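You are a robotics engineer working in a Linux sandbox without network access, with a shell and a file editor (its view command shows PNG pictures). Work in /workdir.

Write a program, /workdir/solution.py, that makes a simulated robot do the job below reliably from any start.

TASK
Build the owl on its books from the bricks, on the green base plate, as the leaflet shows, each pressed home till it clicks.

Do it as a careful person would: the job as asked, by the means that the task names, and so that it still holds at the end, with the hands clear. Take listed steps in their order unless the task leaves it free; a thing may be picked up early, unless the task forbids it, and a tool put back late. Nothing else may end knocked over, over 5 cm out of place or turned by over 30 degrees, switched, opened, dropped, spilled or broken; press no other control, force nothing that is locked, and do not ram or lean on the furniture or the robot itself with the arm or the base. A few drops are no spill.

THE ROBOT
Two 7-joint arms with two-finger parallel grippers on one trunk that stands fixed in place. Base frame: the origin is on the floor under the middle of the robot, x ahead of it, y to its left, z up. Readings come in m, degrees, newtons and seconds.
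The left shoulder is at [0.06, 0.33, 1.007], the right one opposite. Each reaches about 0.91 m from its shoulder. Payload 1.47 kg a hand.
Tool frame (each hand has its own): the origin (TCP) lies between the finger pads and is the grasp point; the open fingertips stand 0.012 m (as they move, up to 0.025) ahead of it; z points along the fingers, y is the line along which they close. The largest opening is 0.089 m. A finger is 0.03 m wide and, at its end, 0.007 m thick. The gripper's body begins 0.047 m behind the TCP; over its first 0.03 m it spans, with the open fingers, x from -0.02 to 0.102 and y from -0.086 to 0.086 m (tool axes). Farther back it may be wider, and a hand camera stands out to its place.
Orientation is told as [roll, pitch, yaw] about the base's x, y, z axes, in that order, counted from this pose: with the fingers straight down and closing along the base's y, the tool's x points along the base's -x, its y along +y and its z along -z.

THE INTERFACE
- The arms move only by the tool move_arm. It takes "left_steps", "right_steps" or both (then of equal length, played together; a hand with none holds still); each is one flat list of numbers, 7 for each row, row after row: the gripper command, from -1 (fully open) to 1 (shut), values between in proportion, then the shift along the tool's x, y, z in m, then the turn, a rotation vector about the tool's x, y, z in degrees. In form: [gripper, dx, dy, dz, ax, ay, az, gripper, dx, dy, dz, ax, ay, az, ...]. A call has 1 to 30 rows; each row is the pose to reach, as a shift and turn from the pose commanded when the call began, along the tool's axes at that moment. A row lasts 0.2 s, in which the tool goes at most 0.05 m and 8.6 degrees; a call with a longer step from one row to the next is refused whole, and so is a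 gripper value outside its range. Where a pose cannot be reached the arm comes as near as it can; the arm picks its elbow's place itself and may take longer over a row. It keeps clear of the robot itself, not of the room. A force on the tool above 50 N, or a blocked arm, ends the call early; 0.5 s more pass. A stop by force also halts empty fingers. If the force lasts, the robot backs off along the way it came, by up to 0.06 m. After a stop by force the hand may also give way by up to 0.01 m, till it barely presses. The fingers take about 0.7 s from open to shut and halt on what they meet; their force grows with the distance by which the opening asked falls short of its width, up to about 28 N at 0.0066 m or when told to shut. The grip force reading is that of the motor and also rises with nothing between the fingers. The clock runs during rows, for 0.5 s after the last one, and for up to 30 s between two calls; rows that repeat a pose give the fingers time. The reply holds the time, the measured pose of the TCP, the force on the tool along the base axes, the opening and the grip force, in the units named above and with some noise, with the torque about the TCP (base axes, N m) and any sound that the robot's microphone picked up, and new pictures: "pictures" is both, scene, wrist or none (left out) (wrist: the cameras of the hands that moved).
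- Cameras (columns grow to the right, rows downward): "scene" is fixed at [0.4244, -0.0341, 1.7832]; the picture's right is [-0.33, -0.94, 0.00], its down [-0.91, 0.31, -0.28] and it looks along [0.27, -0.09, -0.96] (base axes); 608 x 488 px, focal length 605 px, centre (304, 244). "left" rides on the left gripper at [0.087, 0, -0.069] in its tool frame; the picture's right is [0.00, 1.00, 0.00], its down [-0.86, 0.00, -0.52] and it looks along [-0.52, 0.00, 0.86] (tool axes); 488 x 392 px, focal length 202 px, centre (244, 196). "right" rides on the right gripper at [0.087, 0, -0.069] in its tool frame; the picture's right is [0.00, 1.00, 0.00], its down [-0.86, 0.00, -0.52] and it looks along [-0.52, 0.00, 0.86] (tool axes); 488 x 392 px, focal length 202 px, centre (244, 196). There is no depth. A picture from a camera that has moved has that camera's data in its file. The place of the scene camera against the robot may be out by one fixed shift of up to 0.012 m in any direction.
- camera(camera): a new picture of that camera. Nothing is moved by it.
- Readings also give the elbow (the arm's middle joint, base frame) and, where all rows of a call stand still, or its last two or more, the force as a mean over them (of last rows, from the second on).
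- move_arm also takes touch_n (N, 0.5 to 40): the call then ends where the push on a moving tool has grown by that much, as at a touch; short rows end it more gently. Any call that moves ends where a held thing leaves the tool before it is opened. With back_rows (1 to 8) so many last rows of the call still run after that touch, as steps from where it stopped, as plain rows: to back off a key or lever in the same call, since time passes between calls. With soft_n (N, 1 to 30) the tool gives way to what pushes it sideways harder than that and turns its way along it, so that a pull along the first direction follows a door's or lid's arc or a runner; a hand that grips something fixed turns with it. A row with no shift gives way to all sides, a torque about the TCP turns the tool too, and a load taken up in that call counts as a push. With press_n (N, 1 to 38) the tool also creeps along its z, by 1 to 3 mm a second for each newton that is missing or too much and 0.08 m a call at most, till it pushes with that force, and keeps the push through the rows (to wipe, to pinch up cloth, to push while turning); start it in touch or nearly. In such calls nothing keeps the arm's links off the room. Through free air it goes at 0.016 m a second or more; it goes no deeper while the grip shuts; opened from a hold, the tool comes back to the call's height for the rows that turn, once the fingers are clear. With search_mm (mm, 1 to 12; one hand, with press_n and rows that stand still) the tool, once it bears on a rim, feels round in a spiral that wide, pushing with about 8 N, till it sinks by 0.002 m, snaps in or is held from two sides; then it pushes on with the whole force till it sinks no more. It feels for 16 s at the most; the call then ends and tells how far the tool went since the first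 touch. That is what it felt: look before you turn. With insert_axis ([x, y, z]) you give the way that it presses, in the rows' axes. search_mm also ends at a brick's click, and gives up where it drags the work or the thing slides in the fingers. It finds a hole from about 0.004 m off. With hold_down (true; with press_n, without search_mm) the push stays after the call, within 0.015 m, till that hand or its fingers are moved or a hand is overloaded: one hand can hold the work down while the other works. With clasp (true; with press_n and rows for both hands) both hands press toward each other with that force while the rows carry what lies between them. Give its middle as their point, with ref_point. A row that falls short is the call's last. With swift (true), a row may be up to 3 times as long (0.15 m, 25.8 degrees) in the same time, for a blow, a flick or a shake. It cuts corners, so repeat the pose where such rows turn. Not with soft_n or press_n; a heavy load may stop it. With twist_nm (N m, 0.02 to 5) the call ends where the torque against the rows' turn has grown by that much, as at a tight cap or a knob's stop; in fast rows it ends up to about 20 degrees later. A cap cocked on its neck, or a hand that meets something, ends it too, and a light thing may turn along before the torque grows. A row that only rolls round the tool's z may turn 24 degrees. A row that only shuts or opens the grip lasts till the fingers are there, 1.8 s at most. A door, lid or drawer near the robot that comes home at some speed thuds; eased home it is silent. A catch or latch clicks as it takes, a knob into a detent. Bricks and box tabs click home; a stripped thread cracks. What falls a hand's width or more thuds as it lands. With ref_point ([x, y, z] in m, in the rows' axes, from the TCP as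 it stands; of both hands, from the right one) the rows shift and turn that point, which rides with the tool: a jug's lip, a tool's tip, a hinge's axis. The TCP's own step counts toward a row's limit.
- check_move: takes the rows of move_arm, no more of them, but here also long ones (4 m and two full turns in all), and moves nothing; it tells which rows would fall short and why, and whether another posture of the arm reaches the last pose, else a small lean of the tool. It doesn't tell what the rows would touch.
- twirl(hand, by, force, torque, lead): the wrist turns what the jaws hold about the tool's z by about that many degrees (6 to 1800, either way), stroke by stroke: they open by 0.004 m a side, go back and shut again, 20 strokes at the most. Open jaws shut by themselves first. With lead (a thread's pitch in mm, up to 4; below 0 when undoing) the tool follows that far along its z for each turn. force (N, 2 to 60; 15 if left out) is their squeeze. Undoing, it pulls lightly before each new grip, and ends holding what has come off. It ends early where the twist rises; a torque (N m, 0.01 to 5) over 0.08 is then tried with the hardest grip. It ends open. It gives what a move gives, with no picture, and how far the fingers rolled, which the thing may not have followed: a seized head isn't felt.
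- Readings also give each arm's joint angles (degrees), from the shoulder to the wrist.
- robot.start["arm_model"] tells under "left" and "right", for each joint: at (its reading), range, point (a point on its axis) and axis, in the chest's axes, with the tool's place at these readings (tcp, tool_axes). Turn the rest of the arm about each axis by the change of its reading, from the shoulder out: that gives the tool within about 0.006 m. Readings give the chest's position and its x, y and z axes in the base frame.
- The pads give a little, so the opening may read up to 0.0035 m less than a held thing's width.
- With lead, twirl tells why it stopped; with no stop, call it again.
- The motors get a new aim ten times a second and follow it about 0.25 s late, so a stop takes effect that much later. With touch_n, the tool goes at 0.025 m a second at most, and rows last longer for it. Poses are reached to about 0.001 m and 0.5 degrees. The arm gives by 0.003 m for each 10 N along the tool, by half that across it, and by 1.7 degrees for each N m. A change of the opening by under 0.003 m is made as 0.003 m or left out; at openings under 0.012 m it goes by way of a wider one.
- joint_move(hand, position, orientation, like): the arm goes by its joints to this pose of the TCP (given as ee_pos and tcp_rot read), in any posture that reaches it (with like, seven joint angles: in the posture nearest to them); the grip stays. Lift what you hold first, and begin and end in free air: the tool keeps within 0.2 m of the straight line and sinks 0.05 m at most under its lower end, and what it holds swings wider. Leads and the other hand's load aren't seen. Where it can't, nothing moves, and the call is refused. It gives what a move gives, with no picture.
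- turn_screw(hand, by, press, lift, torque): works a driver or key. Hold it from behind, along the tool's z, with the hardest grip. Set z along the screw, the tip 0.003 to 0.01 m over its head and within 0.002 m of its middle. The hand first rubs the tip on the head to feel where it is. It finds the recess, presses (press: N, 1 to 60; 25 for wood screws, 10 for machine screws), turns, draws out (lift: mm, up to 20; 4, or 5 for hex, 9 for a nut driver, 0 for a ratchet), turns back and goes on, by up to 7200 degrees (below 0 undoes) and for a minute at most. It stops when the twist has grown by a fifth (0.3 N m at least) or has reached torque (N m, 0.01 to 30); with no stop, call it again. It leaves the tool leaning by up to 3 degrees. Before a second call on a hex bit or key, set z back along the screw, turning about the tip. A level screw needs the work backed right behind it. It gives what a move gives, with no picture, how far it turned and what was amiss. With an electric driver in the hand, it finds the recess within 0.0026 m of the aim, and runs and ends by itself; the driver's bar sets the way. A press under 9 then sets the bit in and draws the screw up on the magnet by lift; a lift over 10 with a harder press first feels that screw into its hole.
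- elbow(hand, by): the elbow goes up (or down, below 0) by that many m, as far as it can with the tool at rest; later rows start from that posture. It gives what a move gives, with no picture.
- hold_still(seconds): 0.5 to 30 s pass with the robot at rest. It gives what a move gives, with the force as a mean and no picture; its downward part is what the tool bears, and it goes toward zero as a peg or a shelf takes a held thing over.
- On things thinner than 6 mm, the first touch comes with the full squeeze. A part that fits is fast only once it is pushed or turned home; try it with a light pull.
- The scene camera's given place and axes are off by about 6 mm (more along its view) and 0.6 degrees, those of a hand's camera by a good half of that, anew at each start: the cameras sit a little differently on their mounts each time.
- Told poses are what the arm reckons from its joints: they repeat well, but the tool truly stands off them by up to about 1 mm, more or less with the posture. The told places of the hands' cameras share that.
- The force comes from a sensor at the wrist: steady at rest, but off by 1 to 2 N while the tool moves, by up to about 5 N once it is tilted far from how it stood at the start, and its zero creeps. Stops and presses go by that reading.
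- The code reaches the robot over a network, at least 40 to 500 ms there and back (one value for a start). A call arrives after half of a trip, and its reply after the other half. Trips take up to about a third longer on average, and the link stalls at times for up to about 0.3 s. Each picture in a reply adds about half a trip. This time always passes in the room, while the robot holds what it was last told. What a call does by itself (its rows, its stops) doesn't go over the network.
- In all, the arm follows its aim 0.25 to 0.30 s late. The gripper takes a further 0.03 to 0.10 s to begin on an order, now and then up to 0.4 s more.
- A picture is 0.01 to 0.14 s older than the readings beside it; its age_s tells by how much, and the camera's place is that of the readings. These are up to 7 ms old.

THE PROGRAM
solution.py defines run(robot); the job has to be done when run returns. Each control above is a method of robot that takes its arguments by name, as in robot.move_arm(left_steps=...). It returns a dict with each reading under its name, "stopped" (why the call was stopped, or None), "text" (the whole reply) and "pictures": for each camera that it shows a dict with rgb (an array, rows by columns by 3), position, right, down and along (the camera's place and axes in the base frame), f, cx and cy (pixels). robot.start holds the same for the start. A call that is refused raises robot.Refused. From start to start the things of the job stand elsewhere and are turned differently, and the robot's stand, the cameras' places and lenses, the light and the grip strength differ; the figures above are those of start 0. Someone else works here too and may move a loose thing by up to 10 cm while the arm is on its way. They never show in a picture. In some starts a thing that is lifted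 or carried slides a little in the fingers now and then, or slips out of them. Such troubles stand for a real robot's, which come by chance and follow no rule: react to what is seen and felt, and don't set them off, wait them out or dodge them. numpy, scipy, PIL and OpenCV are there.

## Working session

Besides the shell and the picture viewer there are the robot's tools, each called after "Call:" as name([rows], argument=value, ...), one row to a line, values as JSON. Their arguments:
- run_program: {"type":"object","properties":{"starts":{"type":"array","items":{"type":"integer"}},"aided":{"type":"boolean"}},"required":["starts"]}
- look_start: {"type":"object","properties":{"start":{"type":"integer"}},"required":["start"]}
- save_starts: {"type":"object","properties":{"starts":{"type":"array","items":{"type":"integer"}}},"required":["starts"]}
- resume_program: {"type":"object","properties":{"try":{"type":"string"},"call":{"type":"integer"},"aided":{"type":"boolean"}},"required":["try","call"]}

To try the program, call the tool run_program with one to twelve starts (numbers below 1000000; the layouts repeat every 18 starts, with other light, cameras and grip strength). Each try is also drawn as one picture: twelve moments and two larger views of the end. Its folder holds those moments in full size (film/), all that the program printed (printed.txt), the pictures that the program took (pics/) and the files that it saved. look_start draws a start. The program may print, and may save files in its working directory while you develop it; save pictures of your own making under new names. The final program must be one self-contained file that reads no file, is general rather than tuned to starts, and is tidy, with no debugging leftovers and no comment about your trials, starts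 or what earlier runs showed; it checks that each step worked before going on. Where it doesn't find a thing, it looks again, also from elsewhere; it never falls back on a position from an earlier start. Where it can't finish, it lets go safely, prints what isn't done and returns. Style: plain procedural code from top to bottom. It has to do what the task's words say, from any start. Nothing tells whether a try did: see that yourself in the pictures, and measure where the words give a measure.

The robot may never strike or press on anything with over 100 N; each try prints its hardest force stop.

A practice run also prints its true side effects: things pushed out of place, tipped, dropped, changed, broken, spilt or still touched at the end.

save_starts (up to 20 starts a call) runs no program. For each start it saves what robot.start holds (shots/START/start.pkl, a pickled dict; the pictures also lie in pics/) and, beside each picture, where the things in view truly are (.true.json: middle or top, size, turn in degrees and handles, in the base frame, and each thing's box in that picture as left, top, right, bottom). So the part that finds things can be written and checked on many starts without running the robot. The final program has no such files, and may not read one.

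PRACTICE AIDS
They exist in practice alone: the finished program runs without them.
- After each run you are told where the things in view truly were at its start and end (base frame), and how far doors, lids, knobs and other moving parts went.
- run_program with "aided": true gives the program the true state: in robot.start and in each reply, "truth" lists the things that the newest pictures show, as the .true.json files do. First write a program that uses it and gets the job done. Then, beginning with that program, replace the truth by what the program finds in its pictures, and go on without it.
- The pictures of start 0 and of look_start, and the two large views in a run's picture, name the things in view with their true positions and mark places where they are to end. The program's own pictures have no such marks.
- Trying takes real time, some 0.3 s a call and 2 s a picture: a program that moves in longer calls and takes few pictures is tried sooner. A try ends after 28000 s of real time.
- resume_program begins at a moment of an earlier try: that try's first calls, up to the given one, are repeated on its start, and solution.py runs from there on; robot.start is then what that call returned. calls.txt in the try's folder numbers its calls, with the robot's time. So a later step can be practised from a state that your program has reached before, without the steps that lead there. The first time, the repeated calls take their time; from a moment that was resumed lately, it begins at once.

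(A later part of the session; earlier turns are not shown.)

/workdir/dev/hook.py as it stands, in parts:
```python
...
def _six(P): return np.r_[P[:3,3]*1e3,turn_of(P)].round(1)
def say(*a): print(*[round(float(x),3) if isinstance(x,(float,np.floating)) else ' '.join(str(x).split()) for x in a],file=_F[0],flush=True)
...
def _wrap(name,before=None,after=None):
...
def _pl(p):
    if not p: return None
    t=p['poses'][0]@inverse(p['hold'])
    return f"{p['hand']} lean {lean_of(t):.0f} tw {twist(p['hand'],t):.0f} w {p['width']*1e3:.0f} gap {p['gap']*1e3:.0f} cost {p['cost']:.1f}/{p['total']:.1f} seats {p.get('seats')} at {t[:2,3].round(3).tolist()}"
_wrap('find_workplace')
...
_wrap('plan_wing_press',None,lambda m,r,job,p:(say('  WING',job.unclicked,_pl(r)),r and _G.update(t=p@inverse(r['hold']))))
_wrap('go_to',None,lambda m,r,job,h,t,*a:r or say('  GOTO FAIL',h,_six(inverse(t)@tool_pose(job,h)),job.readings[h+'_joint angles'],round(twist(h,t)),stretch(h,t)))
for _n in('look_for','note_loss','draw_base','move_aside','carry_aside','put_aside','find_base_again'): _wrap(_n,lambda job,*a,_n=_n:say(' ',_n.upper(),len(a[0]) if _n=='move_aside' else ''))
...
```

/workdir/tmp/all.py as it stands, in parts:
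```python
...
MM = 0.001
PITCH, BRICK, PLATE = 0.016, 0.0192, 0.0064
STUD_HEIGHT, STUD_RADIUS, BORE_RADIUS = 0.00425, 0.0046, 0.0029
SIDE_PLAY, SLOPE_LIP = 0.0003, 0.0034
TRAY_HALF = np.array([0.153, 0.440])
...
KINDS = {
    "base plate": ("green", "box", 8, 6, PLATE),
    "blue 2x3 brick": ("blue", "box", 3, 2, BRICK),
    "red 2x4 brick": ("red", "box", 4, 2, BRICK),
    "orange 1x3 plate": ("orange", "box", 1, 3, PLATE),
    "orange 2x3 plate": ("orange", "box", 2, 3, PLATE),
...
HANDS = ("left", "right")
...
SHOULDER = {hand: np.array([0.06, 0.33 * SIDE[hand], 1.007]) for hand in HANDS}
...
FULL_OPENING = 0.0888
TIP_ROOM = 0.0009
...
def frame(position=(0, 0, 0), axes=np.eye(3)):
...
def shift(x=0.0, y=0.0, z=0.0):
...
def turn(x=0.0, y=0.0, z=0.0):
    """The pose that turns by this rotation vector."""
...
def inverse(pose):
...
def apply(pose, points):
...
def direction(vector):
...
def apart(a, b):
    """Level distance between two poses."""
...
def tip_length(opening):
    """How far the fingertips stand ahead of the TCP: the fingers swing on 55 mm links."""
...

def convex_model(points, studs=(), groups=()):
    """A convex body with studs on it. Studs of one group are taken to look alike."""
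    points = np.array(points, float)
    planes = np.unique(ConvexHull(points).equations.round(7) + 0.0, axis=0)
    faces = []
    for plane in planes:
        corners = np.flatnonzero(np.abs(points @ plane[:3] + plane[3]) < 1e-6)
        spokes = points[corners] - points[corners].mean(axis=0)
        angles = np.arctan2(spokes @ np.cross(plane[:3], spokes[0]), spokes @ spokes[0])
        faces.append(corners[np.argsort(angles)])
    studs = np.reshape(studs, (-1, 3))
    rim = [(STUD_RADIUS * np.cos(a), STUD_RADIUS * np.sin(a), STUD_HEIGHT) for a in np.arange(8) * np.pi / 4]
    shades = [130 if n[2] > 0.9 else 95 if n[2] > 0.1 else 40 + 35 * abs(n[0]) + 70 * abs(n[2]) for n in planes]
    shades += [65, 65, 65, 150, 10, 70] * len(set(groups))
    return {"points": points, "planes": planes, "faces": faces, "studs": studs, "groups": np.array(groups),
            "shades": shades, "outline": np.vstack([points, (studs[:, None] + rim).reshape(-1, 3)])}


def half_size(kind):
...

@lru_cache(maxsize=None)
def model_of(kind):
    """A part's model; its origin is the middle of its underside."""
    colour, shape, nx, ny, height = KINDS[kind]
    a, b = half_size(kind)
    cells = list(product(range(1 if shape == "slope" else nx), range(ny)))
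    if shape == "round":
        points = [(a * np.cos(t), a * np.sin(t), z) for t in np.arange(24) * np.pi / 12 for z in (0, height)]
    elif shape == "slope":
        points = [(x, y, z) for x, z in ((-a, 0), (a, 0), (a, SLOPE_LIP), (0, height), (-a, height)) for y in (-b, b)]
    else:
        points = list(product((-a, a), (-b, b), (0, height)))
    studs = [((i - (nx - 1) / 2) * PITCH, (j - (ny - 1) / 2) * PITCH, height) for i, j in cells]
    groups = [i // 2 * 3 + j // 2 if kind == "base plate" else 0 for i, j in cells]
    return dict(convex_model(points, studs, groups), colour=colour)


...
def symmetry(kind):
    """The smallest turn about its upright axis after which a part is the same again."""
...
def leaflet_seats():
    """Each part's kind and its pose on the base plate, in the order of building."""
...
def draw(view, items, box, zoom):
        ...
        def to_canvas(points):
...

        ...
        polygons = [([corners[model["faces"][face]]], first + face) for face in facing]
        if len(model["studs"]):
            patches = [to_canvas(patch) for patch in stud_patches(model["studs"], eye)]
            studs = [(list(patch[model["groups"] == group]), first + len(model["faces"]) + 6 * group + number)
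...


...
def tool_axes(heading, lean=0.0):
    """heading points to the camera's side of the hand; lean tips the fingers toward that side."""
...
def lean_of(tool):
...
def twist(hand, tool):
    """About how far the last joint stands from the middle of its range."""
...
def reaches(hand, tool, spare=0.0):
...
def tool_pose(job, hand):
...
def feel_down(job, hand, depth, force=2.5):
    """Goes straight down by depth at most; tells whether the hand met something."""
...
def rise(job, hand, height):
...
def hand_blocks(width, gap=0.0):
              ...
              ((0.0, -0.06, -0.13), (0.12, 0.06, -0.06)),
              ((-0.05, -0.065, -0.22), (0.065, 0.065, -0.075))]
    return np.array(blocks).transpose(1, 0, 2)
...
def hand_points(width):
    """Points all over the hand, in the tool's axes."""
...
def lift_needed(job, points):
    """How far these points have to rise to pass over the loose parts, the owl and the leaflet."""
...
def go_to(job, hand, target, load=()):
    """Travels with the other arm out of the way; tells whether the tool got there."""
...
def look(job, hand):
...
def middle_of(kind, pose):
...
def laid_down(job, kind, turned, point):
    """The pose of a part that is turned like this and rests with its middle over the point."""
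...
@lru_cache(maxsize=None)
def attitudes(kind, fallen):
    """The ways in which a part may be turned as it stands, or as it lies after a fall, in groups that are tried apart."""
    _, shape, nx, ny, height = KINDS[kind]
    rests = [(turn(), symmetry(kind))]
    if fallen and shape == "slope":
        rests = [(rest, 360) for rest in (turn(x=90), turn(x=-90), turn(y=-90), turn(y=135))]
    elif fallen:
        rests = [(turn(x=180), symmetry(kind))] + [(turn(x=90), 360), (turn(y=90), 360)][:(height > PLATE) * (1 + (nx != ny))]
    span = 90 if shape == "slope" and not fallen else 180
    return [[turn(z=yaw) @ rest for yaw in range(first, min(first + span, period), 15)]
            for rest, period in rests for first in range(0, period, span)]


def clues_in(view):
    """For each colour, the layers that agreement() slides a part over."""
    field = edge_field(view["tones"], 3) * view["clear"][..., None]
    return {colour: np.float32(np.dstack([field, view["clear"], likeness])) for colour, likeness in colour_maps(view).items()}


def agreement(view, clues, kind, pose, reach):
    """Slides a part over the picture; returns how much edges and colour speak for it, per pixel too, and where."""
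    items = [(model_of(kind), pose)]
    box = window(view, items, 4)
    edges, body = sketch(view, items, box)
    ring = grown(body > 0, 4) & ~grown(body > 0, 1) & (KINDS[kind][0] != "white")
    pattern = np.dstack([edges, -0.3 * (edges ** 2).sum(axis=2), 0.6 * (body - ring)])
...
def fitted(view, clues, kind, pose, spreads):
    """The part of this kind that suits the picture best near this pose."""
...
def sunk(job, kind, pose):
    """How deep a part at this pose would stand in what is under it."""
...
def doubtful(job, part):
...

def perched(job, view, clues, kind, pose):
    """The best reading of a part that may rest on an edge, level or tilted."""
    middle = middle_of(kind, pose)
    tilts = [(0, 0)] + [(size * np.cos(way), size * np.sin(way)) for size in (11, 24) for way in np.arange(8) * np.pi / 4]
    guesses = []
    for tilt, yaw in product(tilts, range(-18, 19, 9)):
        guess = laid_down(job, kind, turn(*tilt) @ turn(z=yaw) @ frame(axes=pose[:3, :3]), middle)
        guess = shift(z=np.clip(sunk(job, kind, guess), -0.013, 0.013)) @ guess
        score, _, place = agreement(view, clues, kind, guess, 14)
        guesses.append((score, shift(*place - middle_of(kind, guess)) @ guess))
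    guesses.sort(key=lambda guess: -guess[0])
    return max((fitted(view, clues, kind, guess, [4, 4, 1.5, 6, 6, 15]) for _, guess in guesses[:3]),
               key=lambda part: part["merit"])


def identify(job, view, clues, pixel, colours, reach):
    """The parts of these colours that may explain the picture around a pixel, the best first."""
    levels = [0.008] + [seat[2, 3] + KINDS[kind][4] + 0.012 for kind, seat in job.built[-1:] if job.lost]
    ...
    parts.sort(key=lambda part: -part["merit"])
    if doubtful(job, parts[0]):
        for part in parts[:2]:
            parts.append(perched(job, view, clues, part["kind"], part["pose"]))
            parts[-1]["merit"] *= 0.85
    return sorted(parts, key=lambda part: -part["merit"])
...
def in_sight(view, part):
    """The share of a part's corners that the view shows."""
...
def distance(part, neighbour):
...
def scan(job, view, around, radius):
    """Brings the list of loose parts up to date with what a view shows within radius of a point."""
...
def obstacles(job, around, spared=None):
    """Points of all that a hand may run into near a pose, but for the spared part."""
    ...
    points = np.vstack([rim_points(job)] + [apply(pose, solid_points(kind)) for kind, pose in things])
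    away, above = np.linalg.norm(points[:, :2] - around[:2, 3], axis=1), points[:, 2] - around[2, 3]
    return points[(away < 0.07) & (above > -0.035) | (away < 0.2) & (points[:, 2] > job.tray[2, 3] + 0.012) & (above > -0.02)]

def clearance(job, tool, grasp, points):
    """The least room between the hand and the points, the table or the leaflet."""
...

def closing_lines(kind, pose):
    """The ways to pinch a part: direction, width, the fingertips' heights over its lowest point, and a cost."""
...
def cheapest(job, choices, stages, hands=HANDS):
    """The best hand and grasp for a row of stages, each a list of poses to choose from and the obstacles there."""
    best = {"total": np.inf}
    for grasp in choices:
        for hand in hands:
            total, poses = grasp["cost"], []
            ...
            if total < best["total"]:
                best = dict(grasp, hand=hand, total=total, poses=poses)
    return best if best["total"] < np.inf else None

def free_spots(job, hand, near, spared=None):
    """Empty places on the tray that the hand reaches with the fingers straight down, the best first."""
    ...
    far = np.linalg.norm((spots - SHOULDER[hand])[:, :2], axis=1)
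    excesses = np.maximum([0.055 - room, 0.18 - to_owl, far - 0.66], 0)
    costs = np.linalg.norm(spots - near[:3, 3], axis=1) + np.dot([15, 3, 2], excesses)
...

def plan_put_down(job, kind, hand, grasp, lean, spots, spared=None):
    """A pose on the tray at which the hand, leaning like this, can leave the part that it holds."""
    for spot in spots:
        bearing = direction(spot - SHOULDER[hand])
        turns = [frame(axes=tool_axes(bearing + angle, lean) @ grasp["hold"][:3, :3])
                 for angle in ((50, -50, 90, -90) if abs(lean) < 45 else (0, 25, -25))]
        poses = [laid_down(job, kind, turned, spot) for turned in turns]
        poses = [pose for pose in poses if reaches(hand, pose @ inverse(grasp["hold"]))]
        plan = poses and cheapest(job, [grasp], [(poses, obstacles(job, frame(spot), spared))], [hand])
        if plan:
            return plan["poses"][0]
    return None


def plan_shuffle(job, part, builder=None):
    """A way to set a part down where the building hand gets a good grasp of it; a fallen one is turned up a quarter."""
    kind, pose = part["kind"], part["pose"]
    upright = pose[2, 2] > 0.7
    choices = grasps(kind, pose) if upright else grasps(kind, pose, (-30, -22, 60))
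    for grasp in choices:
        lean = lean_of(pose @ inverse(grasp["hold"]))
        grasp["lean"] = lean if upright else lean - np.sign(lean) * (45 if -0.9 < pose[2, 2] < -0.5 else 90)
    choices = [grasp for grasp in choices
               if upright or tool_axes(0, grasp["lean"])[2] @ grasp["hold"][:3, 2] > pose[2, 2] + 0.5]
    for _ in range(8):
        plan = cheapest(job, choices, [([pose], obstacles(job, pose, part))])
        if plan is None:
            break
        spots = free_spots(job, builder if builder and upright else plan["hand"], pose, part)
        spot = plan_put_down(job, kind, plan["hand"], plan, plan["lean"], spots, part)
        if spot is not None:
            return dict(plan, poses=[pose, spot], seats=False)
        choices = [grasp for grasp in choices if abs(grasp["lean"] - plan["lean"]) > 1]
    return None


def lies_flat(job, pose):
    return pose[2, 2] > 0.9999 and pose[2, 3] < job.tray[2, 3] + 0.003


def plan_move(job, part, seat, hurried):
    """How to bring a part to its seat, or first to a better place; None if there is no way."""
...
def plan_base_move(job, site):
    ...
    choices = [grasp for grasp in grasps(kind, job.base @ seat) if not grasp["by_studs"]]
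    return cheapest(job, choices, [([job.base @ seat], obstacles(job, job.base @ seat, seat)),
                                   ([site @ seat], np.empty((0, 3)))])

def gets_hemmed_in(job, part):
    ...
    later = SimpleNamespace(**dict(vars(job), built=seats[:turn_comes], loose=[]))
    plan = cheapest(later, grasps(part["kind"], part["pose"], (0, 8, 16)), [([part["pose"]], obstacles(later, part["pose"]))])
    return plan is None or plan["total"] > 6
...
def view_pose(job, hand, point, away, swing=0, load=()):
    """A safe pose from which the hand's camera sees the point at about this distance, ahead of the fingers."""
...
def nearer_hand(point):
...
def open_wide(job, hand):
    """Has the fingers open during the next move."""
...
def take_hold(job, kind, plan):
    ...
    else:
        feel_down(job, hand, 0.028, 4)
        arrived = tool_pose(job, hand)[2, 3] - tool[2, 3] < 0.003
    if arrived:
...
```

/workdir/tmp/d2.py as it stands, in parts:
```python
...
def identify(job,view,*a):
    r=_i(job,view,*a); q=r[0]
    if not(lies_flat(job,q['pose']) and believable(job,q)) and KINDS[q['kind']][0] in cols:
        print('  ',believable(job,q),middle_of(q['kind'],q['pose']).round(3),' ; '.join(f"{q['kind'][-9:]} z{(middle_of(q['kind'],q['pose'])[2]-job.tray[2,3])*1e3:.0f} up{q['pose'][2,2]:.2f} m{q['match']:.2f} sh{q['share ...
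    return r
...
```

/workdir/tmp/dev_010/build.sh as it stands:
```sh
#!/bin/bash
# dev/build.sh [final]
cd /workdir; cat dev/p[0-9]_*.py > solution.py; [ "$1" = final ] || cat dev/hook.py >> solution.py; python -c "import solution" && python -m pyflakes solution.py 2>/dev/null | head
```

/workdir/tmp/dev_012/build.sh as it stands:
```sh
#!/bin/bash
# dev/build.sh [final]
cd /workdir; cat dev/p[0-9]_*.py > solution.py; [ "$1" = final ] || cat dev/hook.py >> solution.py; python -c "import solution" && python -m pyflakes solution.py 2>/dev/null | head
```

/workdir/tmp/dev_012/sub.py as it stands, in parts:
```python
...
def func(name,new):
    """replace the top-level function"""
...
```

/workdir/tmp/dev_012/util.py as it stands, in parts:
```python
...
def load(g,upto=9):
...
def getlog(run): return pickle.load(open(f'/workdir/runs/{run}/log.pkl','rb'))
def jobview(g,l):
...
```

```bash
cd /workdir && cat > tmp/e.py <<'E'
import sys; sys.path.insert(0,'dev'); from sub import *
sub('''def convex_model(points, studs=(), groups=()):
    """A convex body with studs on it. Studs of one group are taken to look alike."""''','''def ring(radius, corners, z=0.0):
    angles = np.arange(corners) * 2 * np.pi / corners
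    return np.column_stack([radius * np.cos(angles), radius * np.sin(angles), np.full(corners, z)])


def convex_model(points, studs=(), groups=(), underside=()):
    """A convex body with studs on it and layers of polygons on its underside. Studs of one group look alike."""''')
sub('''    rim = [(STUD_RADIUS * np.cos(a), STUD_RADIUS * np.sin(a), STUD_HEIGHT) for a in np.arange(8) * np.pi / 4]
''','''    rims = (studs[:, None] + ring(STUD_RADIUS, 8, STUD_HEIGHT)).reshape(-1, 3)
''')
sub('''len(set(groups))
''','''len(set(groups)) + [15, 110, 15][:len(underside)]
''')
sub('''"shades": shades, "outline": np.vstack([points, (studs[:, None] + rim).reshape(-1, 3)])}''','''"underside": underside, "shades": shades, "outline": np.vstack([points, rims])}''')
sub('''[(a * np.cos(t), a * np.sin(t), z) for t in np.arange(24) * np.pi / 12 for z in (0, height)]''','''np.vstack([ring(a, 24), ring(a, 24, height)])''')
sub('''    return dict(convex_model(points, studs, groups), colour=colour)''','''    return dict(convex_model(points, studs, groups, underside_of(kind)), colour=colour)''')
sub('''@lru_cache(maxsize=None)
def model_of(kind):''','''def underside_of(kind):
    """The outlines of a part's hollow, of the tubes or pins in it and of their bores."""
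    _, shape, nx, ny, _ = KINDS[kind]
    a, b = half_size(kind) - WALL
    hollow = ring(a, 24) if shape == "round" else np.array([(a, b, 0), (-a, b, 0), (-a, -b, 0), (a, -b, 0)])
    between = [np.arange(1, count) - count / 2 if count > 1 else [0] for count in (nx, ny)]
    radii = {1: [], 3: [0.0033]}.get(nx * ny, [0.0066, STUD_RADIUS])
    return [[hollow]] + [[ring(radius, 12) + PITCH * np.array(cell) for cell in product(*between, [0])] for radius in radii]


@lru_cache(maxsize=None)
def model_of(kind):''')
sub("SIDE_PLAY, SLOPE_LIP = 0.0003, 0.0034","SIDE_PLAY, SLOPE_LIP, WALL = 0.0003, 0.0034, 0.0025")
sub('''        if len(model["studs"]):
            patches''','''        if eye[2] < 0:
            polygons += [([to_canvas(shape) for shape in shapes], first + len(model["shades"]) + number)
                         for number, shapes in enumerate(model["underside"], -len(model["underside"]))]
        if len(model["studs"]):
            patches''')
func('attitudes','''
def attitudes(kind, fallen):
    """The ways in which a part may be turned as it stands, or as it lies after a fall, in groups that are tried apart."""
    _, shape, nx, ny, height = KINDS[kind]
    rests = [(turn(), symmetry(kind))]
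    if fallen and shape == "slope":
        rests = [(rest, 360) for rest in (turn(x=90), turn(x=-90), turn(y=-90), turn(y=135))]
    elif fallen:
        rests = [(turn(x=180), symmetry(kind))] + [(turn(x=90), 360), (turn(y=90), 360)][:(height > PLATE) * (1 + (nx != ny))]
    span = 90 if shape == "slope" and not fallen else 180
    return [[turn(z=yaw) @ rest for yaw in range(first, min(first + span, period), 15)]
            for rest, period in rests for first in range(0, period, span)]


@lru_cache(maxsize=None)
def leanings(kind):
    """The ways in which a part may be turned as it leans on something, in a group for each tilt."""
    period = symmetry(kind)
    groups = []
    for tilt in range(12, 180, 13):
        if KINDS[kind][4] > PLATE or abs(tilt - 90) > 20:
            ways = range(0, period, 45 if abs(tilt - 90) > 60 else 30)
            groups.append([turn(z=yaw) @ turn(x=tilt) @ turn(z=way) for yaw in range(0, 360, 15) for way in ways])
    return groups
''')
func('perched','''
def perched(job, view, clues, kind, pose):
    """The best reading of a part near pose that may lean on something, turned any way."""
    guesses = []
    for choices in leanings(kind):
        results = []
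        for turned in choices:
            guess = laid_down(job, kind, turned, middle_of(kind, pose))
            guess = shift(z=np.clip(sunk(job, kind, guess), -0.013, 0.013)) @ guess
            score, _, place = agreement(view, clues, kind, guess, 18)
            results.append((score, shift(*place - middle_of(kind, guess)) @ guess))
        guesses.append(max(results, key=lambda result: result[0]))
    guesses.sort(key=lambda guess: -guess[0])
    readings = [fitted(view, clues, kind, guess, [5, 5, 3, 8, 8, 15]) for _, guess in guesses[:5]]
    best = max(readings, key=lambda part: part["merit"])
    return max(best, fitted(view, clues, kind, best["pose"], [5, 5, 3, 8, 8, 15]), key=lambda part: part["merit"])
''')
sub('''    if doubtful(job, parts[0]):
        for part in parts[:2]:
            parts.append(perched(job, view, clues, part["kind"], part["pose"]))
            parts[-1]["merit"] *= 0.85''','''    if doubtful(job, parts[0]) and parts[0]["share"] > 0.6 * least_share(parts[0]) and in_sight(view, parts[0]) > 0.7:
        for kind in sorted({part["kind"] for part in parts[:2]} | job.lost.intersection(kinds)):
            parts.append(perched(job, view, clues, kind, parts[0]["pose"]))
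            parts[-1]["merit"] *= 0.85''')
func('believable','''
def least_share(part):
    return 0.06 if KINDS[part["kind"]][0] == "white" else 0.4 if part["pose"][2, 2] > 0 else 0.3


def believable(job, part):
    on_table = abs(apply(inverse(job.tray), middle_of(part["kind"], part["pose"]))[0]) < TRAY_HALF[0] + 0.03
    return on_table and part["match"] > 0.2 and part["share"] > least_share(part) and part["merit"] > 10
''')
E
python tmp/e.py; sed -i "s/if not(lies_flat(job,q\['pose'\]) and believable(job,q)) and/if (q['merit']>10) and q['share']>.6*least_share(q) and not(lies_flat(job,q['pose']) and believable(job,q)) and/; s/for q in r\[:3\]/for q in r[:2]/" tmp/d2.py; time python tmp/d2.py $(cat tmp/fallen.txt) 012_start47:46 | tr -d '\n' | sed 's/\([0-9]*:[0-9][0-9]* \)/\n\1/g'
```

```text
38:10 blue 2x3 brick [([0.684, -0.277, 0.772], 45)]   True [ 0.68 -0.28  0.77] 2x3 brick z20 up0.71 m0.55 sh0.74 M1092 ; 2x3 brick z10 up1.00 m0.25 sh0.66 M
31538:11 blue 2x3 brick [([0.684, -0.277, 0.772], 45)]
30:25 white 2x2 brick [([0.589, -0.137, 0.755], 90)]   True [ 0.59 -0.14  0.76] 2x2 brick z16 up0.00 m0.41 sh0.13 M122 ; 2x2 brick z10 up1.00 m0.04 sh-0.01 M
030:28 white 2x2 brick [([0.589, -0.137, 0.755], 90)]   True [ 0.59 -0.14  0.76] 2x2 brick z16 up0.00 m0.50 sh0.12 M15 ; 2x2 brick z16 up0.00 m0.47 sh0.08 M
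1030:29 white 2x2 brick [([0.589, -0.137, 0.755], 90)]
24:48 brown slope [([0.587, 0.048, 0.767], 158)]   True [0.59 0.05 0.77] own slope z13 up-0.94 m0.53 sh0.41 M651 ; 2x2 plate z17 up-0.90 m0.53 sh0.42 M
65024:49 brown slope [([0.587, 0.048, 0.767], 158)]   True [0.59 0.05 0.77] own slope z15 up-0.92 m0.55 sh0.47 M754 ; 2x2 plate z18 up-0.92 m0.52 sh0.46 M714   False [0.59 0.07 0.76] und brick z10 up1.00 m0.40 sh0.33 M137 ; own slope z10 up1.00 m-0.04 sh0.13 M
4824:50 brown slope [([0.587, 0.048, 0.767], 158)]   True [0.59 0.05 0.77] own slope z15 up-0.93 m0.57 sh0.57 M753 ; 2x2 plate z17 up-0.91 m0.57 sh0.57 M
7258:16 blue 2x3 brick [([0.631, -0.174, 0.771], 25)]   True [ 0.63 -0.18  0.77] 2x3 brick z20 up0.92 m0.28 sh0.57 M348 ; 2x3 brick z14 up-1.00 m0.25 sh0.62 M
1638:18 blue 2x3 brick [([0.645, -0.174, 0.771], 24)]   True [ 0.64 -0.18  0.77] 2x3 brick z18 up0.91 m0.45 sh0.71 M1948 ; 2x3 brick z14 up-1.00 m0.12 sh0.53 M
23518:17 blue 2x3 brick [([0.582, -0.407, 0.748], 180)]   True [ 0.58 -0.41  0.75] 2x3 brick z14 up-1.00 m0.48 sh0.75 M1489 ; 2x3 brick z10 up1.00 m0.37 sh0.65 M
50618:19 blue 2x3 brick [([0.57, -0.418, 0.76], 90)]   True [ 0.57 -0.42  0.76] 2x3 brick z24 up0.00 m0.45 sh0.62 M557 ; 2x3 brick z24 up0.00 m0.36 sh0.52 M
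19014:16 brown 2x2 plate [([0.51, -0.05, 0.749], 20)]   True [ 0.51 -0.05  0.75] 2x2 plate z8 up0.93 m0.51 sh0.65 M721 ; 2x2 plate z3 up1.00 m0.09 sh0.57 M
24414:17 brown 2x2 plate [([0.51, -0.05, 0.749], 20)]   True [ 0.51 -0.05  0.75] 2x2 plate z11 up0.95 m0.26 sh0.67 M743 ; 2x2 plate z3 up1.00 m0.04 sh0.52 M
32120:25 orange 1x3 plate [([0.682, -0.006, 0.765], 160)]   True [ 0.68 -0.01  0.77] 1x3 plate z11 up-0.96 m0.42 sh0.76 M648 ; 1x3 plate z7 up-1.00 m0.23 sh0.64 M
35620:26 orange 1x3 plate [([0.682, -0.006, 0.765], 160)]   True [ 0.68 -0.01  0.77] 1x3 plate z17 up-0.97 m0.31 sh0.75 M805 ; 1x3 plate z7 up-1.00 m0.16 sh0.72 M
48921:31 brown 2x4 brick [([0.566, -0.054, 0.763], 180)]   True [ 0.57 -0.05  0.77] 2x4 brick z14 up-1.00 m0.49 sh0.49 M1578 ; 2x4 brick z10 up1.00 m0.31 sh0.36 M
45721:34 brown 2x4 brick [([0.566, -0.054, 0.763], 180)]   True [ 0.57 -0.05  0.77] 2x4 brick z14 up-1.00 m0.57 sh0.63 M1451 ; 2x4 brick z10 up1.00 m0.37 sh0.50 M
38447:47 yellow round brick []   True [ 0.6  -0.29  0.75] und brick z11 up0.89 m0.35 sh0.63 M901 ; und brick z11 up0.00 m0.08 sh0.45 M
14547:48 yellow round brick []   True [ 0.6  -0.29  0.75] und brick z10 up0.89 m0.48 sh0.74 M644 ; und brick z9 up-1.00 m0.08 sh0.56 M
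7047:49 yellow round brick []   True [ 0.6  -0.29  0.75] und brick z10 up0.89 m0.41 sh0.65 M1047 ; und brick z11 up0.00 m0.08 sh0.48 M
16947:46 yellow round brick []
real	2m35.339s
user	2m35.157s
sys	0m0.396s
```

View /workdir/tmp/m.png

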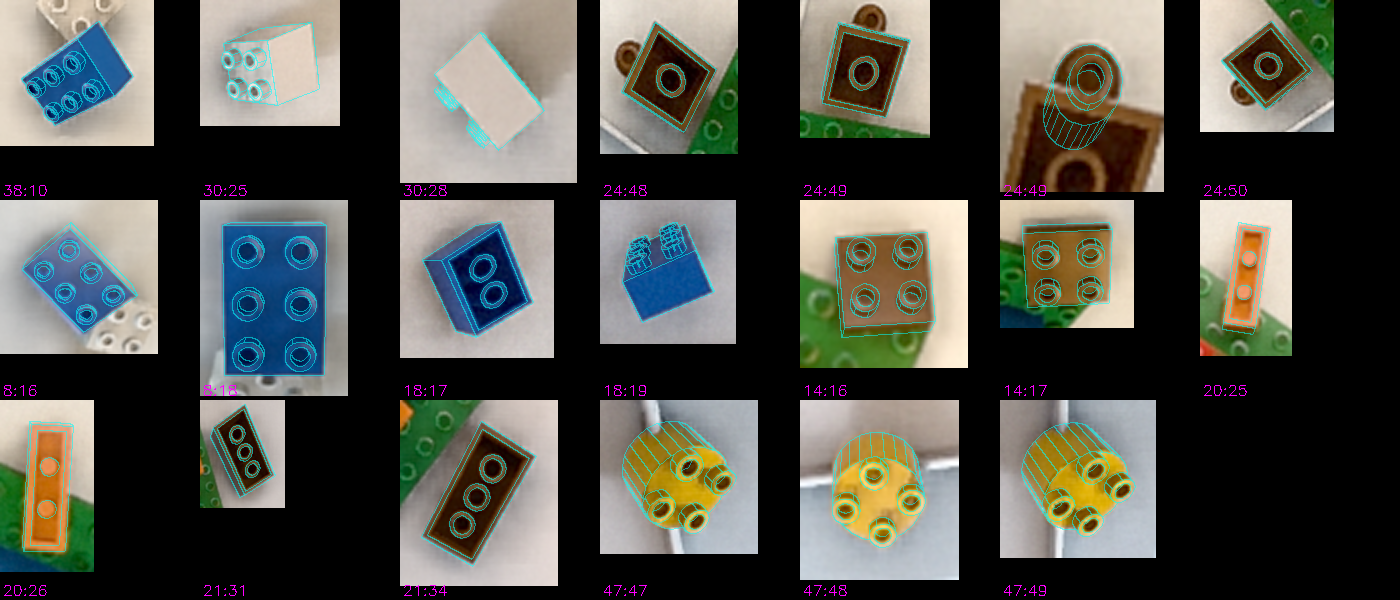

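```bash
cd /workdir; cat > tmp/e.py <<'E'
import sys; sys.path.insert(0,'dev'); from sub import *
sub("    for choices in leanings(kind):\n","    for choices in leanings(kind)[:None if kind in job.lost else 3]:\n")
sub('"""The best reading of a part near pose that may lean on something, turned any way."""','"""The best reading of a part near pose that leans on something; a lost one may be turned any way."""')
sub('''    away, above = np.linalg.norm(points[:, :2] - around[:2, 3], axis=1), points[:, 2] - around[2, 3]
    return points[(away < 0.07) & (above > -0.035) | (away < 0.2) & (points[:, 2] > job.tray[2, 3] + 0.012) & (above > -0.02)]''',
'''    reach = np.interp(points[:, 2] - job.tray[2, 3], (0.008, 0.01, 0.03, 0.05), (0.07, 0.15, 0.2, 0.4))
    return points[(np.linalg.norm(points[:, :2] - around[:2, 3], axis=1) < reach) & (points[:, 2] > around[2, 3] - 0.035)]''')
sub('''((-0.05, -0.065, -0.22), (0.065, 0.065, -0.075))]''','''((-0.05, -0.065, -0.22), (0.065, 0.065, -0.075)),
              ((-0.07, -0.12, -0.36), (0.07, 0.12, -0.24))]''')
func('closing_lines','''
def is_level(pose):
    return pose[2, 2] > 0.9999


def lies_flat(job, pose):
    return is_level(pose) and pose[2, 3] < job.tray[2, 3] + 0.003


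def closing_lines(kind, pose):
    """The ways to pinch a part: direction, width, the fingertips' heights over its lowest point, and a cost."""
    _, shape, nx, ny, height = KINDS[kind]
    heights = [TIP_ROOM] if height == PLATE else [0.0058, 0.0085, 0.0133]
    if not is_level(pose):
        heights = np.arange(0.001, 0.035, 0.003)
    widths = [*2 * half_size(kind), height + STUD_HEIGHT]
    if shape == "round":
        diameters = [(pose @ turn(z=angle))[:, 0] for angle in range(0, 180, 15)]
        return [(direction(way), widths[0], heights, 8 * abs(way[2])) for way in diameters if abs(way[2]) < 0.3]
    slants = np.abs(pose[2, :3])
    axes = np.flatnonzero(slants <= max(0.4, slants.min()))
    if shape == "slope" and 1 in axes:
        axes = [1]
    lines = [(direction(pose[:, axis]), widths[axis], heights, 0.3 * (nx, ny, 4)[axis] + 8 * slants[axis]) for axis in axes]
    if is_level(pose) and height == PLATE:
        lines += [(direction(pose[:, axis]), ((nx, ny)[axis] - 1) * PITCH + 2 * STUD_RADIUS, [PLATE + 0.0013], 8.0)
                  for axis in axes]
    return lines


def bite(kind, hold, width):
    """How many square millimetres of a part the pad that covers less of it covers."""
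    planes = model_of(kind)["planes"] @ inverse(hold)
    across, sides, back = np.mgrid[-13:14:2, -1:2:2, 1.5:20]
    pads = np.stack([across * MM, sides * (width / 2 - MM), tip_length(width) - back * MM], axis=-1)
    return 2 * np.all(pads @ planes[:, :3].T + planes[:, 3] < 0, axis=-1).sum(axis=(0, 2)).min()
''')
sub('''def lies_flat(job, pose):
    return pose[2, 2] > 0.9999 and pose[2, 3] < job.tray[2, 3] + 0.003


''','')
func('grasps','''
def grasps(kind, pose):
    """The ways to hold a part that lies at pose. "hold" is the part's pose in the tool's axes."""
    _, shape, _, _, height = KINDS[kind]
    level = is_level(pose)
    bottom = apply(pose, model_of(kind)["outline"])[:, 2].min()
    leans = [0, 8, -8, 16, -16, 24, 32, 40] + ([] if level else [-23, -30])
    offsets = (0.005,) if shape == "round" else (0.0025, 0.006, 0.0098) if level else (0.006, 0.012, 0.019)
    choices = []
    for (angle, width, heights, cost), side, lean in product(closing_lines(kind, pose), (90, -90), leans):
        axes, ahead = tool_axes(angle + side, lean), tool_axes(angle + side)[:, 0]
        pinch = axes @ [-0.015 * np.clip(lean / 40, -1, 1), 0, tip_length(width)]
        pinch[2] = axes[2, 2] * tip_length(width) - 0.015 * abs(axes[2, 0])
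        for offset, (rank, tip_height) in product([0, *offsets, *np.negative(offsets)], enumerate(heights)):
            point = np.append(middle_of(kind, pose)[:2], bottom + tip_height) + offset * ahead
            hold = inverse(frame(point - pinch, axes)) @ pose
            slightness = 0.8 * rank ** 2 if level else 250 / (bite(kind, hold, width) + 1) + 0.5 * (rank == 0)
            total = cost + abs(lean) * (0.08 if not level else 0.4 if height == PLATE else 0.15) + 120 * abs(offset) + slightness
            by_studs = level and tip_height > height
            choices += [{"hold": hold, "width": width, "gap": gap, "by_studs": by_studs, "cost": total + extra}
                        for gap, extra in ([(0.0017, 0)] if by_studs else [(0.006, 0), (0.003, 0.7)]) if slightness < 9]
    return choices
''')
sub('''    for grasp in choices:
        for hand in hands:''','''    for grasp in sorted(choices, key=lambda grasp: grasp["cost"]):
        for hand in hands:''')
sub('''def free_spots(job, hand, near, spared=None):''','''def free_spots(job, hand, near, spared=None, wanted_room=0.055):''')
sub("[0.055 - room,","[wanted_room - room,")
func('plan_put_down','''
def plan_put_down(job, kind, hand, grasp, lean, spots, spared=None):
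    """A pose on the tray, or as near over it as the hand gets, at which it can leave its part when it leans like this."""
    for spot in spots:
        poses = []
        for angle in (50, -50, 90, -90):
            turned = frame(axes=tool_axes(direction(spot - SHOULDER[hand]) + angle, lean) @ grasp["hold"][:3, :3])
            tool = laid_down(job, kind, turned, spot) @ inverse(grasp["hold"])
            tool = shift(z=max(spot[2] - apply(tool, hand_points(grasp["width"]))[:, 2].min(), 0)) @ tool
            poses += [tool @ grasp["hold"]] if reaches(hand, tool) else []
        plan = poses and cheapest(job, [grasp], [(poses, obstacles(job, frame(spot), spared))], [hand])
        if plan:
            return plan["poses"][0]
    return None


def with_release(kind, pose, grasp):
    """The grasp with a lean for letting go: at best the part then drops upright, else from its head onto its side."""
    height = KINDS[kind][4]
    leans = np.array([-28, -14, 0, 14, 28, 40, 50, 60, 70, 80])
    ups = np.outer(np.sin(np.radians(leans)), grasp["hold"][0, :3]) - np.outer(np.cos(np.radians(leans)), grasp["hold"][2, :3])
    upright = np.all(0.8 * height * np.abs(ups[:, :2]) < half_size(kind) * ups[:, 2:], axis=1)
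    on_side = (np.abs(ups[:, 2]) < 0.13) & (height == BRICK and pose[2, 2] < -0.5)
    costs = np.select([upright, on_side], [5 * (1 - ups[:, 2]), 10], np.inf) + (leans / 45) ** 2
    cost, lean = min(*zip(costs, leans), (-1 if is_level(pose) else 30, lean_of(pose @ inverse(grasp["hold"]))))
    return dict(grasp, lean=lean, cost=grasp["cost"] + max(cost, 0))
''')
func('plan_shuffle','''
def plan_shuffle(job, part, builder=None):
    """A way to set a part down elsewhere, for a better grasp by the building hand; a fallen one is turned up."""
    kind, pose = part["kind"], part["pose"]
    choices = [with_release(kind, pose, grasp) for grasp in grasps(kind, pose)]
    for _ in range(8):
        plan = cheapest(job, choices, [([pose], obstacles(job, pose, part))])
        if plan is None:
            break
        if is_level(pose):
            spots = free_spots(job, builder or plan["hand"], pose, part)
        else:
            spots = free_spots(job, plan["hand"], pose, part, 0.09)
        spots = [spot for spot in spots if apart(frame(spot), pose) > 0.05]
        spot = plan_put_down(job, kind, plan["hand"], plan, plan["lean"], spots, part)
        if spot is not None:
            return dict(plan, poses=[pose, spot], seats=False)
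        choices = [grasp for grasp in choices if abs(grasp["lean"] - plan["lean"]) > 1]
    return None
''')
sub('''    plan = cheapest(later, grasps(part["kind"], part["pose"], (0, 8, 16)), [([part["pose"]], obstacles(later, part["pose"]))])''',
'''    plan = cheapest(later, grasps(part["kind"], part["pose"]), [([part["pose"]], obstacles(later, part["pose"]))])''')
func('inspect','''
def seen_again(job, hand, tool, part):
    """Looks for a known part from this pose of the hand; returns it as it lies now, or None."""
    open_wide(job, hand)
    go_to(job, hand, tool)
    view = look(job, hand)
    for new in scan(job, view, middle_of(part["kind"], part["pose"]), 0.085):
        if distance(new, part) < 0.025:
            return new if new["kind"] == part["kind"] else None
    new = dict(part, **fitted(view, clues_in(view), part["kind"], part["pose"], [5, 5, 1, 3, 3, 10]))
    if is_level(part["pose"]) or not believable(job, new):
        return None
    job.loose = [new] + [known for known in job.loose if known is not part]
    return new


def inspect(job, part, planner):
    """Looks at a part from close by; returns it as it lies now and the planner's plan for it, if there is one.

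    A part that lies flat is looked at from just over its grasp, any other from straight above.
    """
    plan = planner(part) if lies_flat(job, part["pose"]) else None
    if plan:
        tool = plan["poses"][0] @ inverse(plan["hold"])
        room = clearance(job, shift(z=0.03) @ tool, {"width": FULL_OPENING, "gap": 0.0}, obstacles(job, part["pose"]))
        lift = 0.03 if room > 0.004 else lift_needed(job, apply(tool, hand_points(FULL_OPENING)))
        part = seen_again(job, plan["hand"], shift(z=lift) @ tool, part)
    if part and not (plan and lies_flat(job, part["pose"]) and not doubtful(job, part)):
        middle = middle_of(part["kind"], part["pose"])
        part = seen_again(job, nearer_hand(middle), view_pose(job, nearer_hand(middle), middle, 0.16), part)
    return part, part and planner(part)
''')
sub('''        feel_down(job, hand, 0.028, 4)
        arrived = tool_pose(job, hand)[2, 3] - tool[2, 3] < 0.003''','''        if feel_down(job, hand, 0.028, 4):
            rise(job, hand, growth + TIP_ROOM)
        arrived = tool_pose(job, hand)[2, 3] - tool[2, 3] < (0.003 if plan["seats"] else 0.01)''')
sub('''    return cheapest(job, choices, [([job.base @ seat], obstacles(job, job.base @ seat, seat)),
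                                   ([site @ seat], np.empty((0, 3)))])''','''    stages = [([job.base @ seat], obstacles(job, job.base @ seat, seat)), ([site @ seat], np.empty((0, 3)))]
    return cheapest(job, choices, stages)''')
sub('best = dict(grasp, hand=hand, total=total, poses=poses)','best = dict(grasp, hand=hand, total=total, poses=poses, seats=False)')
sub('return dict(plan, poses=[pose, spot], seats=False)','return dict(plan, poses=[pose, spot])')
sub("""seats {p.get('seats')} at""","""seats {p.get('seats')} {'rel %.0f'%p['lean'] if 'lean' in p else ''} at""")
sub("_wrap('go_to'","_wrap('let_go',lambda job,p:abs(lean_of(tool_pose(job,p['hand'])))>41 and say('  RELEASE',_six(inverse(p['poses'][1]@inverse(p['hold']))@tool_pose(job,p['hand'])),job.readings[p['hand']+'_joint angles']))\n_wrap('go_to'")
E
python tmp/e.py; cat > tmp/p2.py <<'E'
import sys; sys.path.insert(0,'dev'); from util import *
load(globals()); g=globals()
for a in sys.argv[1:]:
    run,idx=a.split(':'); L=getlog(run)
    for i in map(int,idx.split(',')):
        job,v=jobview(g,L[i]); kind,seat=leaflet_seats()[len(job.built)]
        for p in scan(job,v,v['camera'][:3,3],0.28):
            if p['kind']==kind and not lies_flat(job,p['pose']):
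                t0=time.time(); pl=plan_move(job,p,seat,False)
                if not pl: print(run,i,'NO PLAN'); continue
                t=pl['poses'][0]@inverse(pl['hold']); q=pl['poses'][1]; u=q@inverse(pl['hold'])
                print(run[9:],i,kind,f"up {p['pose'][2,2]:.2f} {pl['hand']} lean {lean_of(t):.0f} tw {twist(pl['hand'],t):.0f} w {pl['width']*1e3:.0f} bite {bite(kind,pl['hold'],pl['width'])} cost {pl['total']:.1f} -> lean {pl['lean']:.0f} tw {twist(pl['hand'],u):.0f} up {q[2,2]:.2f} drop {(apply(q,model_of(kind)['outline'])[:,2].min()-job.tray[2,3])*1e3:.0f} moved {apart(q,p['pose']):.2f} t {time.time()-t0:.1f}")
E
python tmp/p2.py 012_start38:10 011_start30:25 011_start24:50 011_start8:16 011_start18:17,19 011_start14:16 011_start20:25 011_start21:34 012_start47:48
```

```text
38 10 blue 2x3 brick up 0.71 right lean 0 tw -52 w 31 bite 432 cost 1.9 -> lean -28 tw 42 up 0.96 drop 1 moved 0.18 t 0.4
30 25 white 2x2 brick up 0.00 right lean 0 tw 130 w 31 bite 380 cost 4.2 -> lean 50 tw -67 up 0.77 drop 0 moved 0.06 t 0.5
011_start24 50 NO PLAN
8 16 blue 2x3 brick up 0.92 right lean 0 tw -34 w 47 bite 298 cost 4.1 -> lean -14 tw 45 up 0.97 drop 0 moved 0.22 t 0.6
18 17 blue 2x3 brick up -1.00 right lean -16 tw 45 w 31 bite 418 cost 15.0 -> lean 70 tw 79 up -0.07 drop 0 moved 0.07 t 0.6
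18 19 blue 2x3 brick up 0.00 right lean -0 tw 26 w 31 bite 380 cost 3.7 -> lean 50 tw -65 up 0.77 drop 2 moved 0.31 t 0.6
011_start14 16 NO PLAN
20 25 orange 1x3 plate up -0.96 left lean -8 tw -131 w 15 bite 82 cost 14.3 -> lean 80 tw -112 up 0.25 drop 30 moved 0.23 t 0.8
21 34 brown 2x4 brick up -1.00 left lean -16 tw -49 w 63 bite 400 cost 15.7 -> lean 70 tw -76 up -0.07 drop 5 moved 0.36 t 0.7
47 48 yellow round brick up 0.89 right lean 0 tw 7 w 31 bite 82 cost 3.3 -> lean -14 tw 45 up 0.98 drop 0 moved 0.05 t 0.8
```

```bash
cd /workdir && cat > tmp/p3.py <<'E'
import sys; sys.path.insert(0,'dev'); from util import *
load(globals()); g=globals()
for a in sys.argv[1:]:
    run,idx=a.split(':'); L=getlog(run)
    for i in map(int,idx.split(',')):
        job,v=jobview(g,L[i]); kind,seat=leaflet_seats()[len(job.built)]
        for p in scan(job,v,v['camera'][:3,3],0.28):
            if p['kind']==kind and not lies_flat(job,p['pose']):
                pose=p['pose']; pts=obstacles(job,pose,p); print(apply(inverse(job.base),middle_of(kind,pose))*1e3, sunk(job,kind,pose), [(q['kind'],round(distance(p,q),3)) for q in job.loose if distance(p,q)<0.06])
                R=sorted([(clearance(job,pose@inverse(c['hold']),c,pts),k,c) for k,c in enumerate(grasps(kind,pose))],reverse=True)
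                print(len(R),[(round(r*1e3,1),round(lean_of(pose@inverse(c['hold']))),int(bite(kind,c['hold'],c['width'])),[bool(reaches(h,pose@inverse(c['hold']))) for h in HANDS]) for r,k,c in R[:4]])
E
python tmp/p3.py 011_start24:50 011_start14:16,17
```

```text
[-32.5   69.03  14.52] 0.0033834995818193825 [('brown slope', np.float64(0.0))]
1324 [(np.float64(0.3), 40, 30, [True, True]), (np.float64(-0.0), -30, 42, [True, True]), (np.float64(-1.0), 40, 44, [True, True]), (np.float64(-1.1), 40, 66, [True, True])]
[42.11 52.72  8.27] 0.004761330351611304 [('brown 2x2 plate', np.float64(0.0))]
772 [(np.float64(0.2), -8, 42, [False, True]), (np.float64(0.2), 8, 42, [True, True]), (np.float64(-0.8), 40, 38, [False, True]), (np.float64(-1.3), -8, 42, [False, True])]
```

```bash
cd /workdir && cat > tmp/e.py <<'E'
import sys; sys.path.insert(0,'dev'); from sub import *
sub('if shape == "slope" and 1 in axes:','if shape == "slope" and is_level(pose):')
sub('if slightness < 9]','if slightness < 25]')
E
python tmp/e.py; python tmp/p2.py 011_start24:50 011_start14:16; sed -i 's/^DROPS=0/DROPS=7/' dev/hook.py && dev/build.sh; timeout 550 python tmp/r.py '012_start3*' '012_start6*'
```

```text
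24 50 brown slope up -0.93 right lean -8 tw 53 w 31 bite 116 cost 15.7 -> lean 60 tw 70 up -0.01 drop 0 moved 0.27 t 0.6
14 16 brown 2x2 plate up 0.93 left lean 16 tw 7 w 31 bite 24 cost 17.4 -> lean 28 tw -58 up 0.99 drop 0 moved 0.23 t 2.2
012_start36 49 brown round brick NONE
012_start38 11 blue 2x3 brick NONE
012_start38 13 blue 2x3 brick NONE
012_start38 15 blue 2x3 brick -> blue 2x3 brick z 15.7 up 0.707 m 0.52 2nd 0.00 [ 688.65 -284.01]
012_start61 17 red 2x4 brick NONE
94 [0.5  0.63 0.64] 55.80816149711609
```

```bash
cd /workdir && grep -A4 "pic 17 " runs/012_start61/out.txt | cut -c1-170; grep -A5 "pic 49 " runs/012_start36/out.txt | cut -c1-170
```

```text
pic 17 call 102
inspect red 2x4 brick None None
pic 18 call 104
inspect red 2x4 brick moved 0.3 up 1.00 z 0 share 0.75 match 0.46 left lean 32 tw -30 w 31 gap 6 cost 5.4/7.5 seats True at [0.869, 0.193]
take True 31.6 [ 0. -0.6 0. ] 2.3
pic 49 call 428
inspect brown round brick None None
 LOOK_FOR 
pic 50 call 430
pic 51 call 432
inspect brown round brick moved 0.3 up 1.00 z 0 share 0.63 match 0.50 left lean 0 tw 1 w 15 gap 6 cost 0.8/1.7 seats True at [0.546, 0.281]
```

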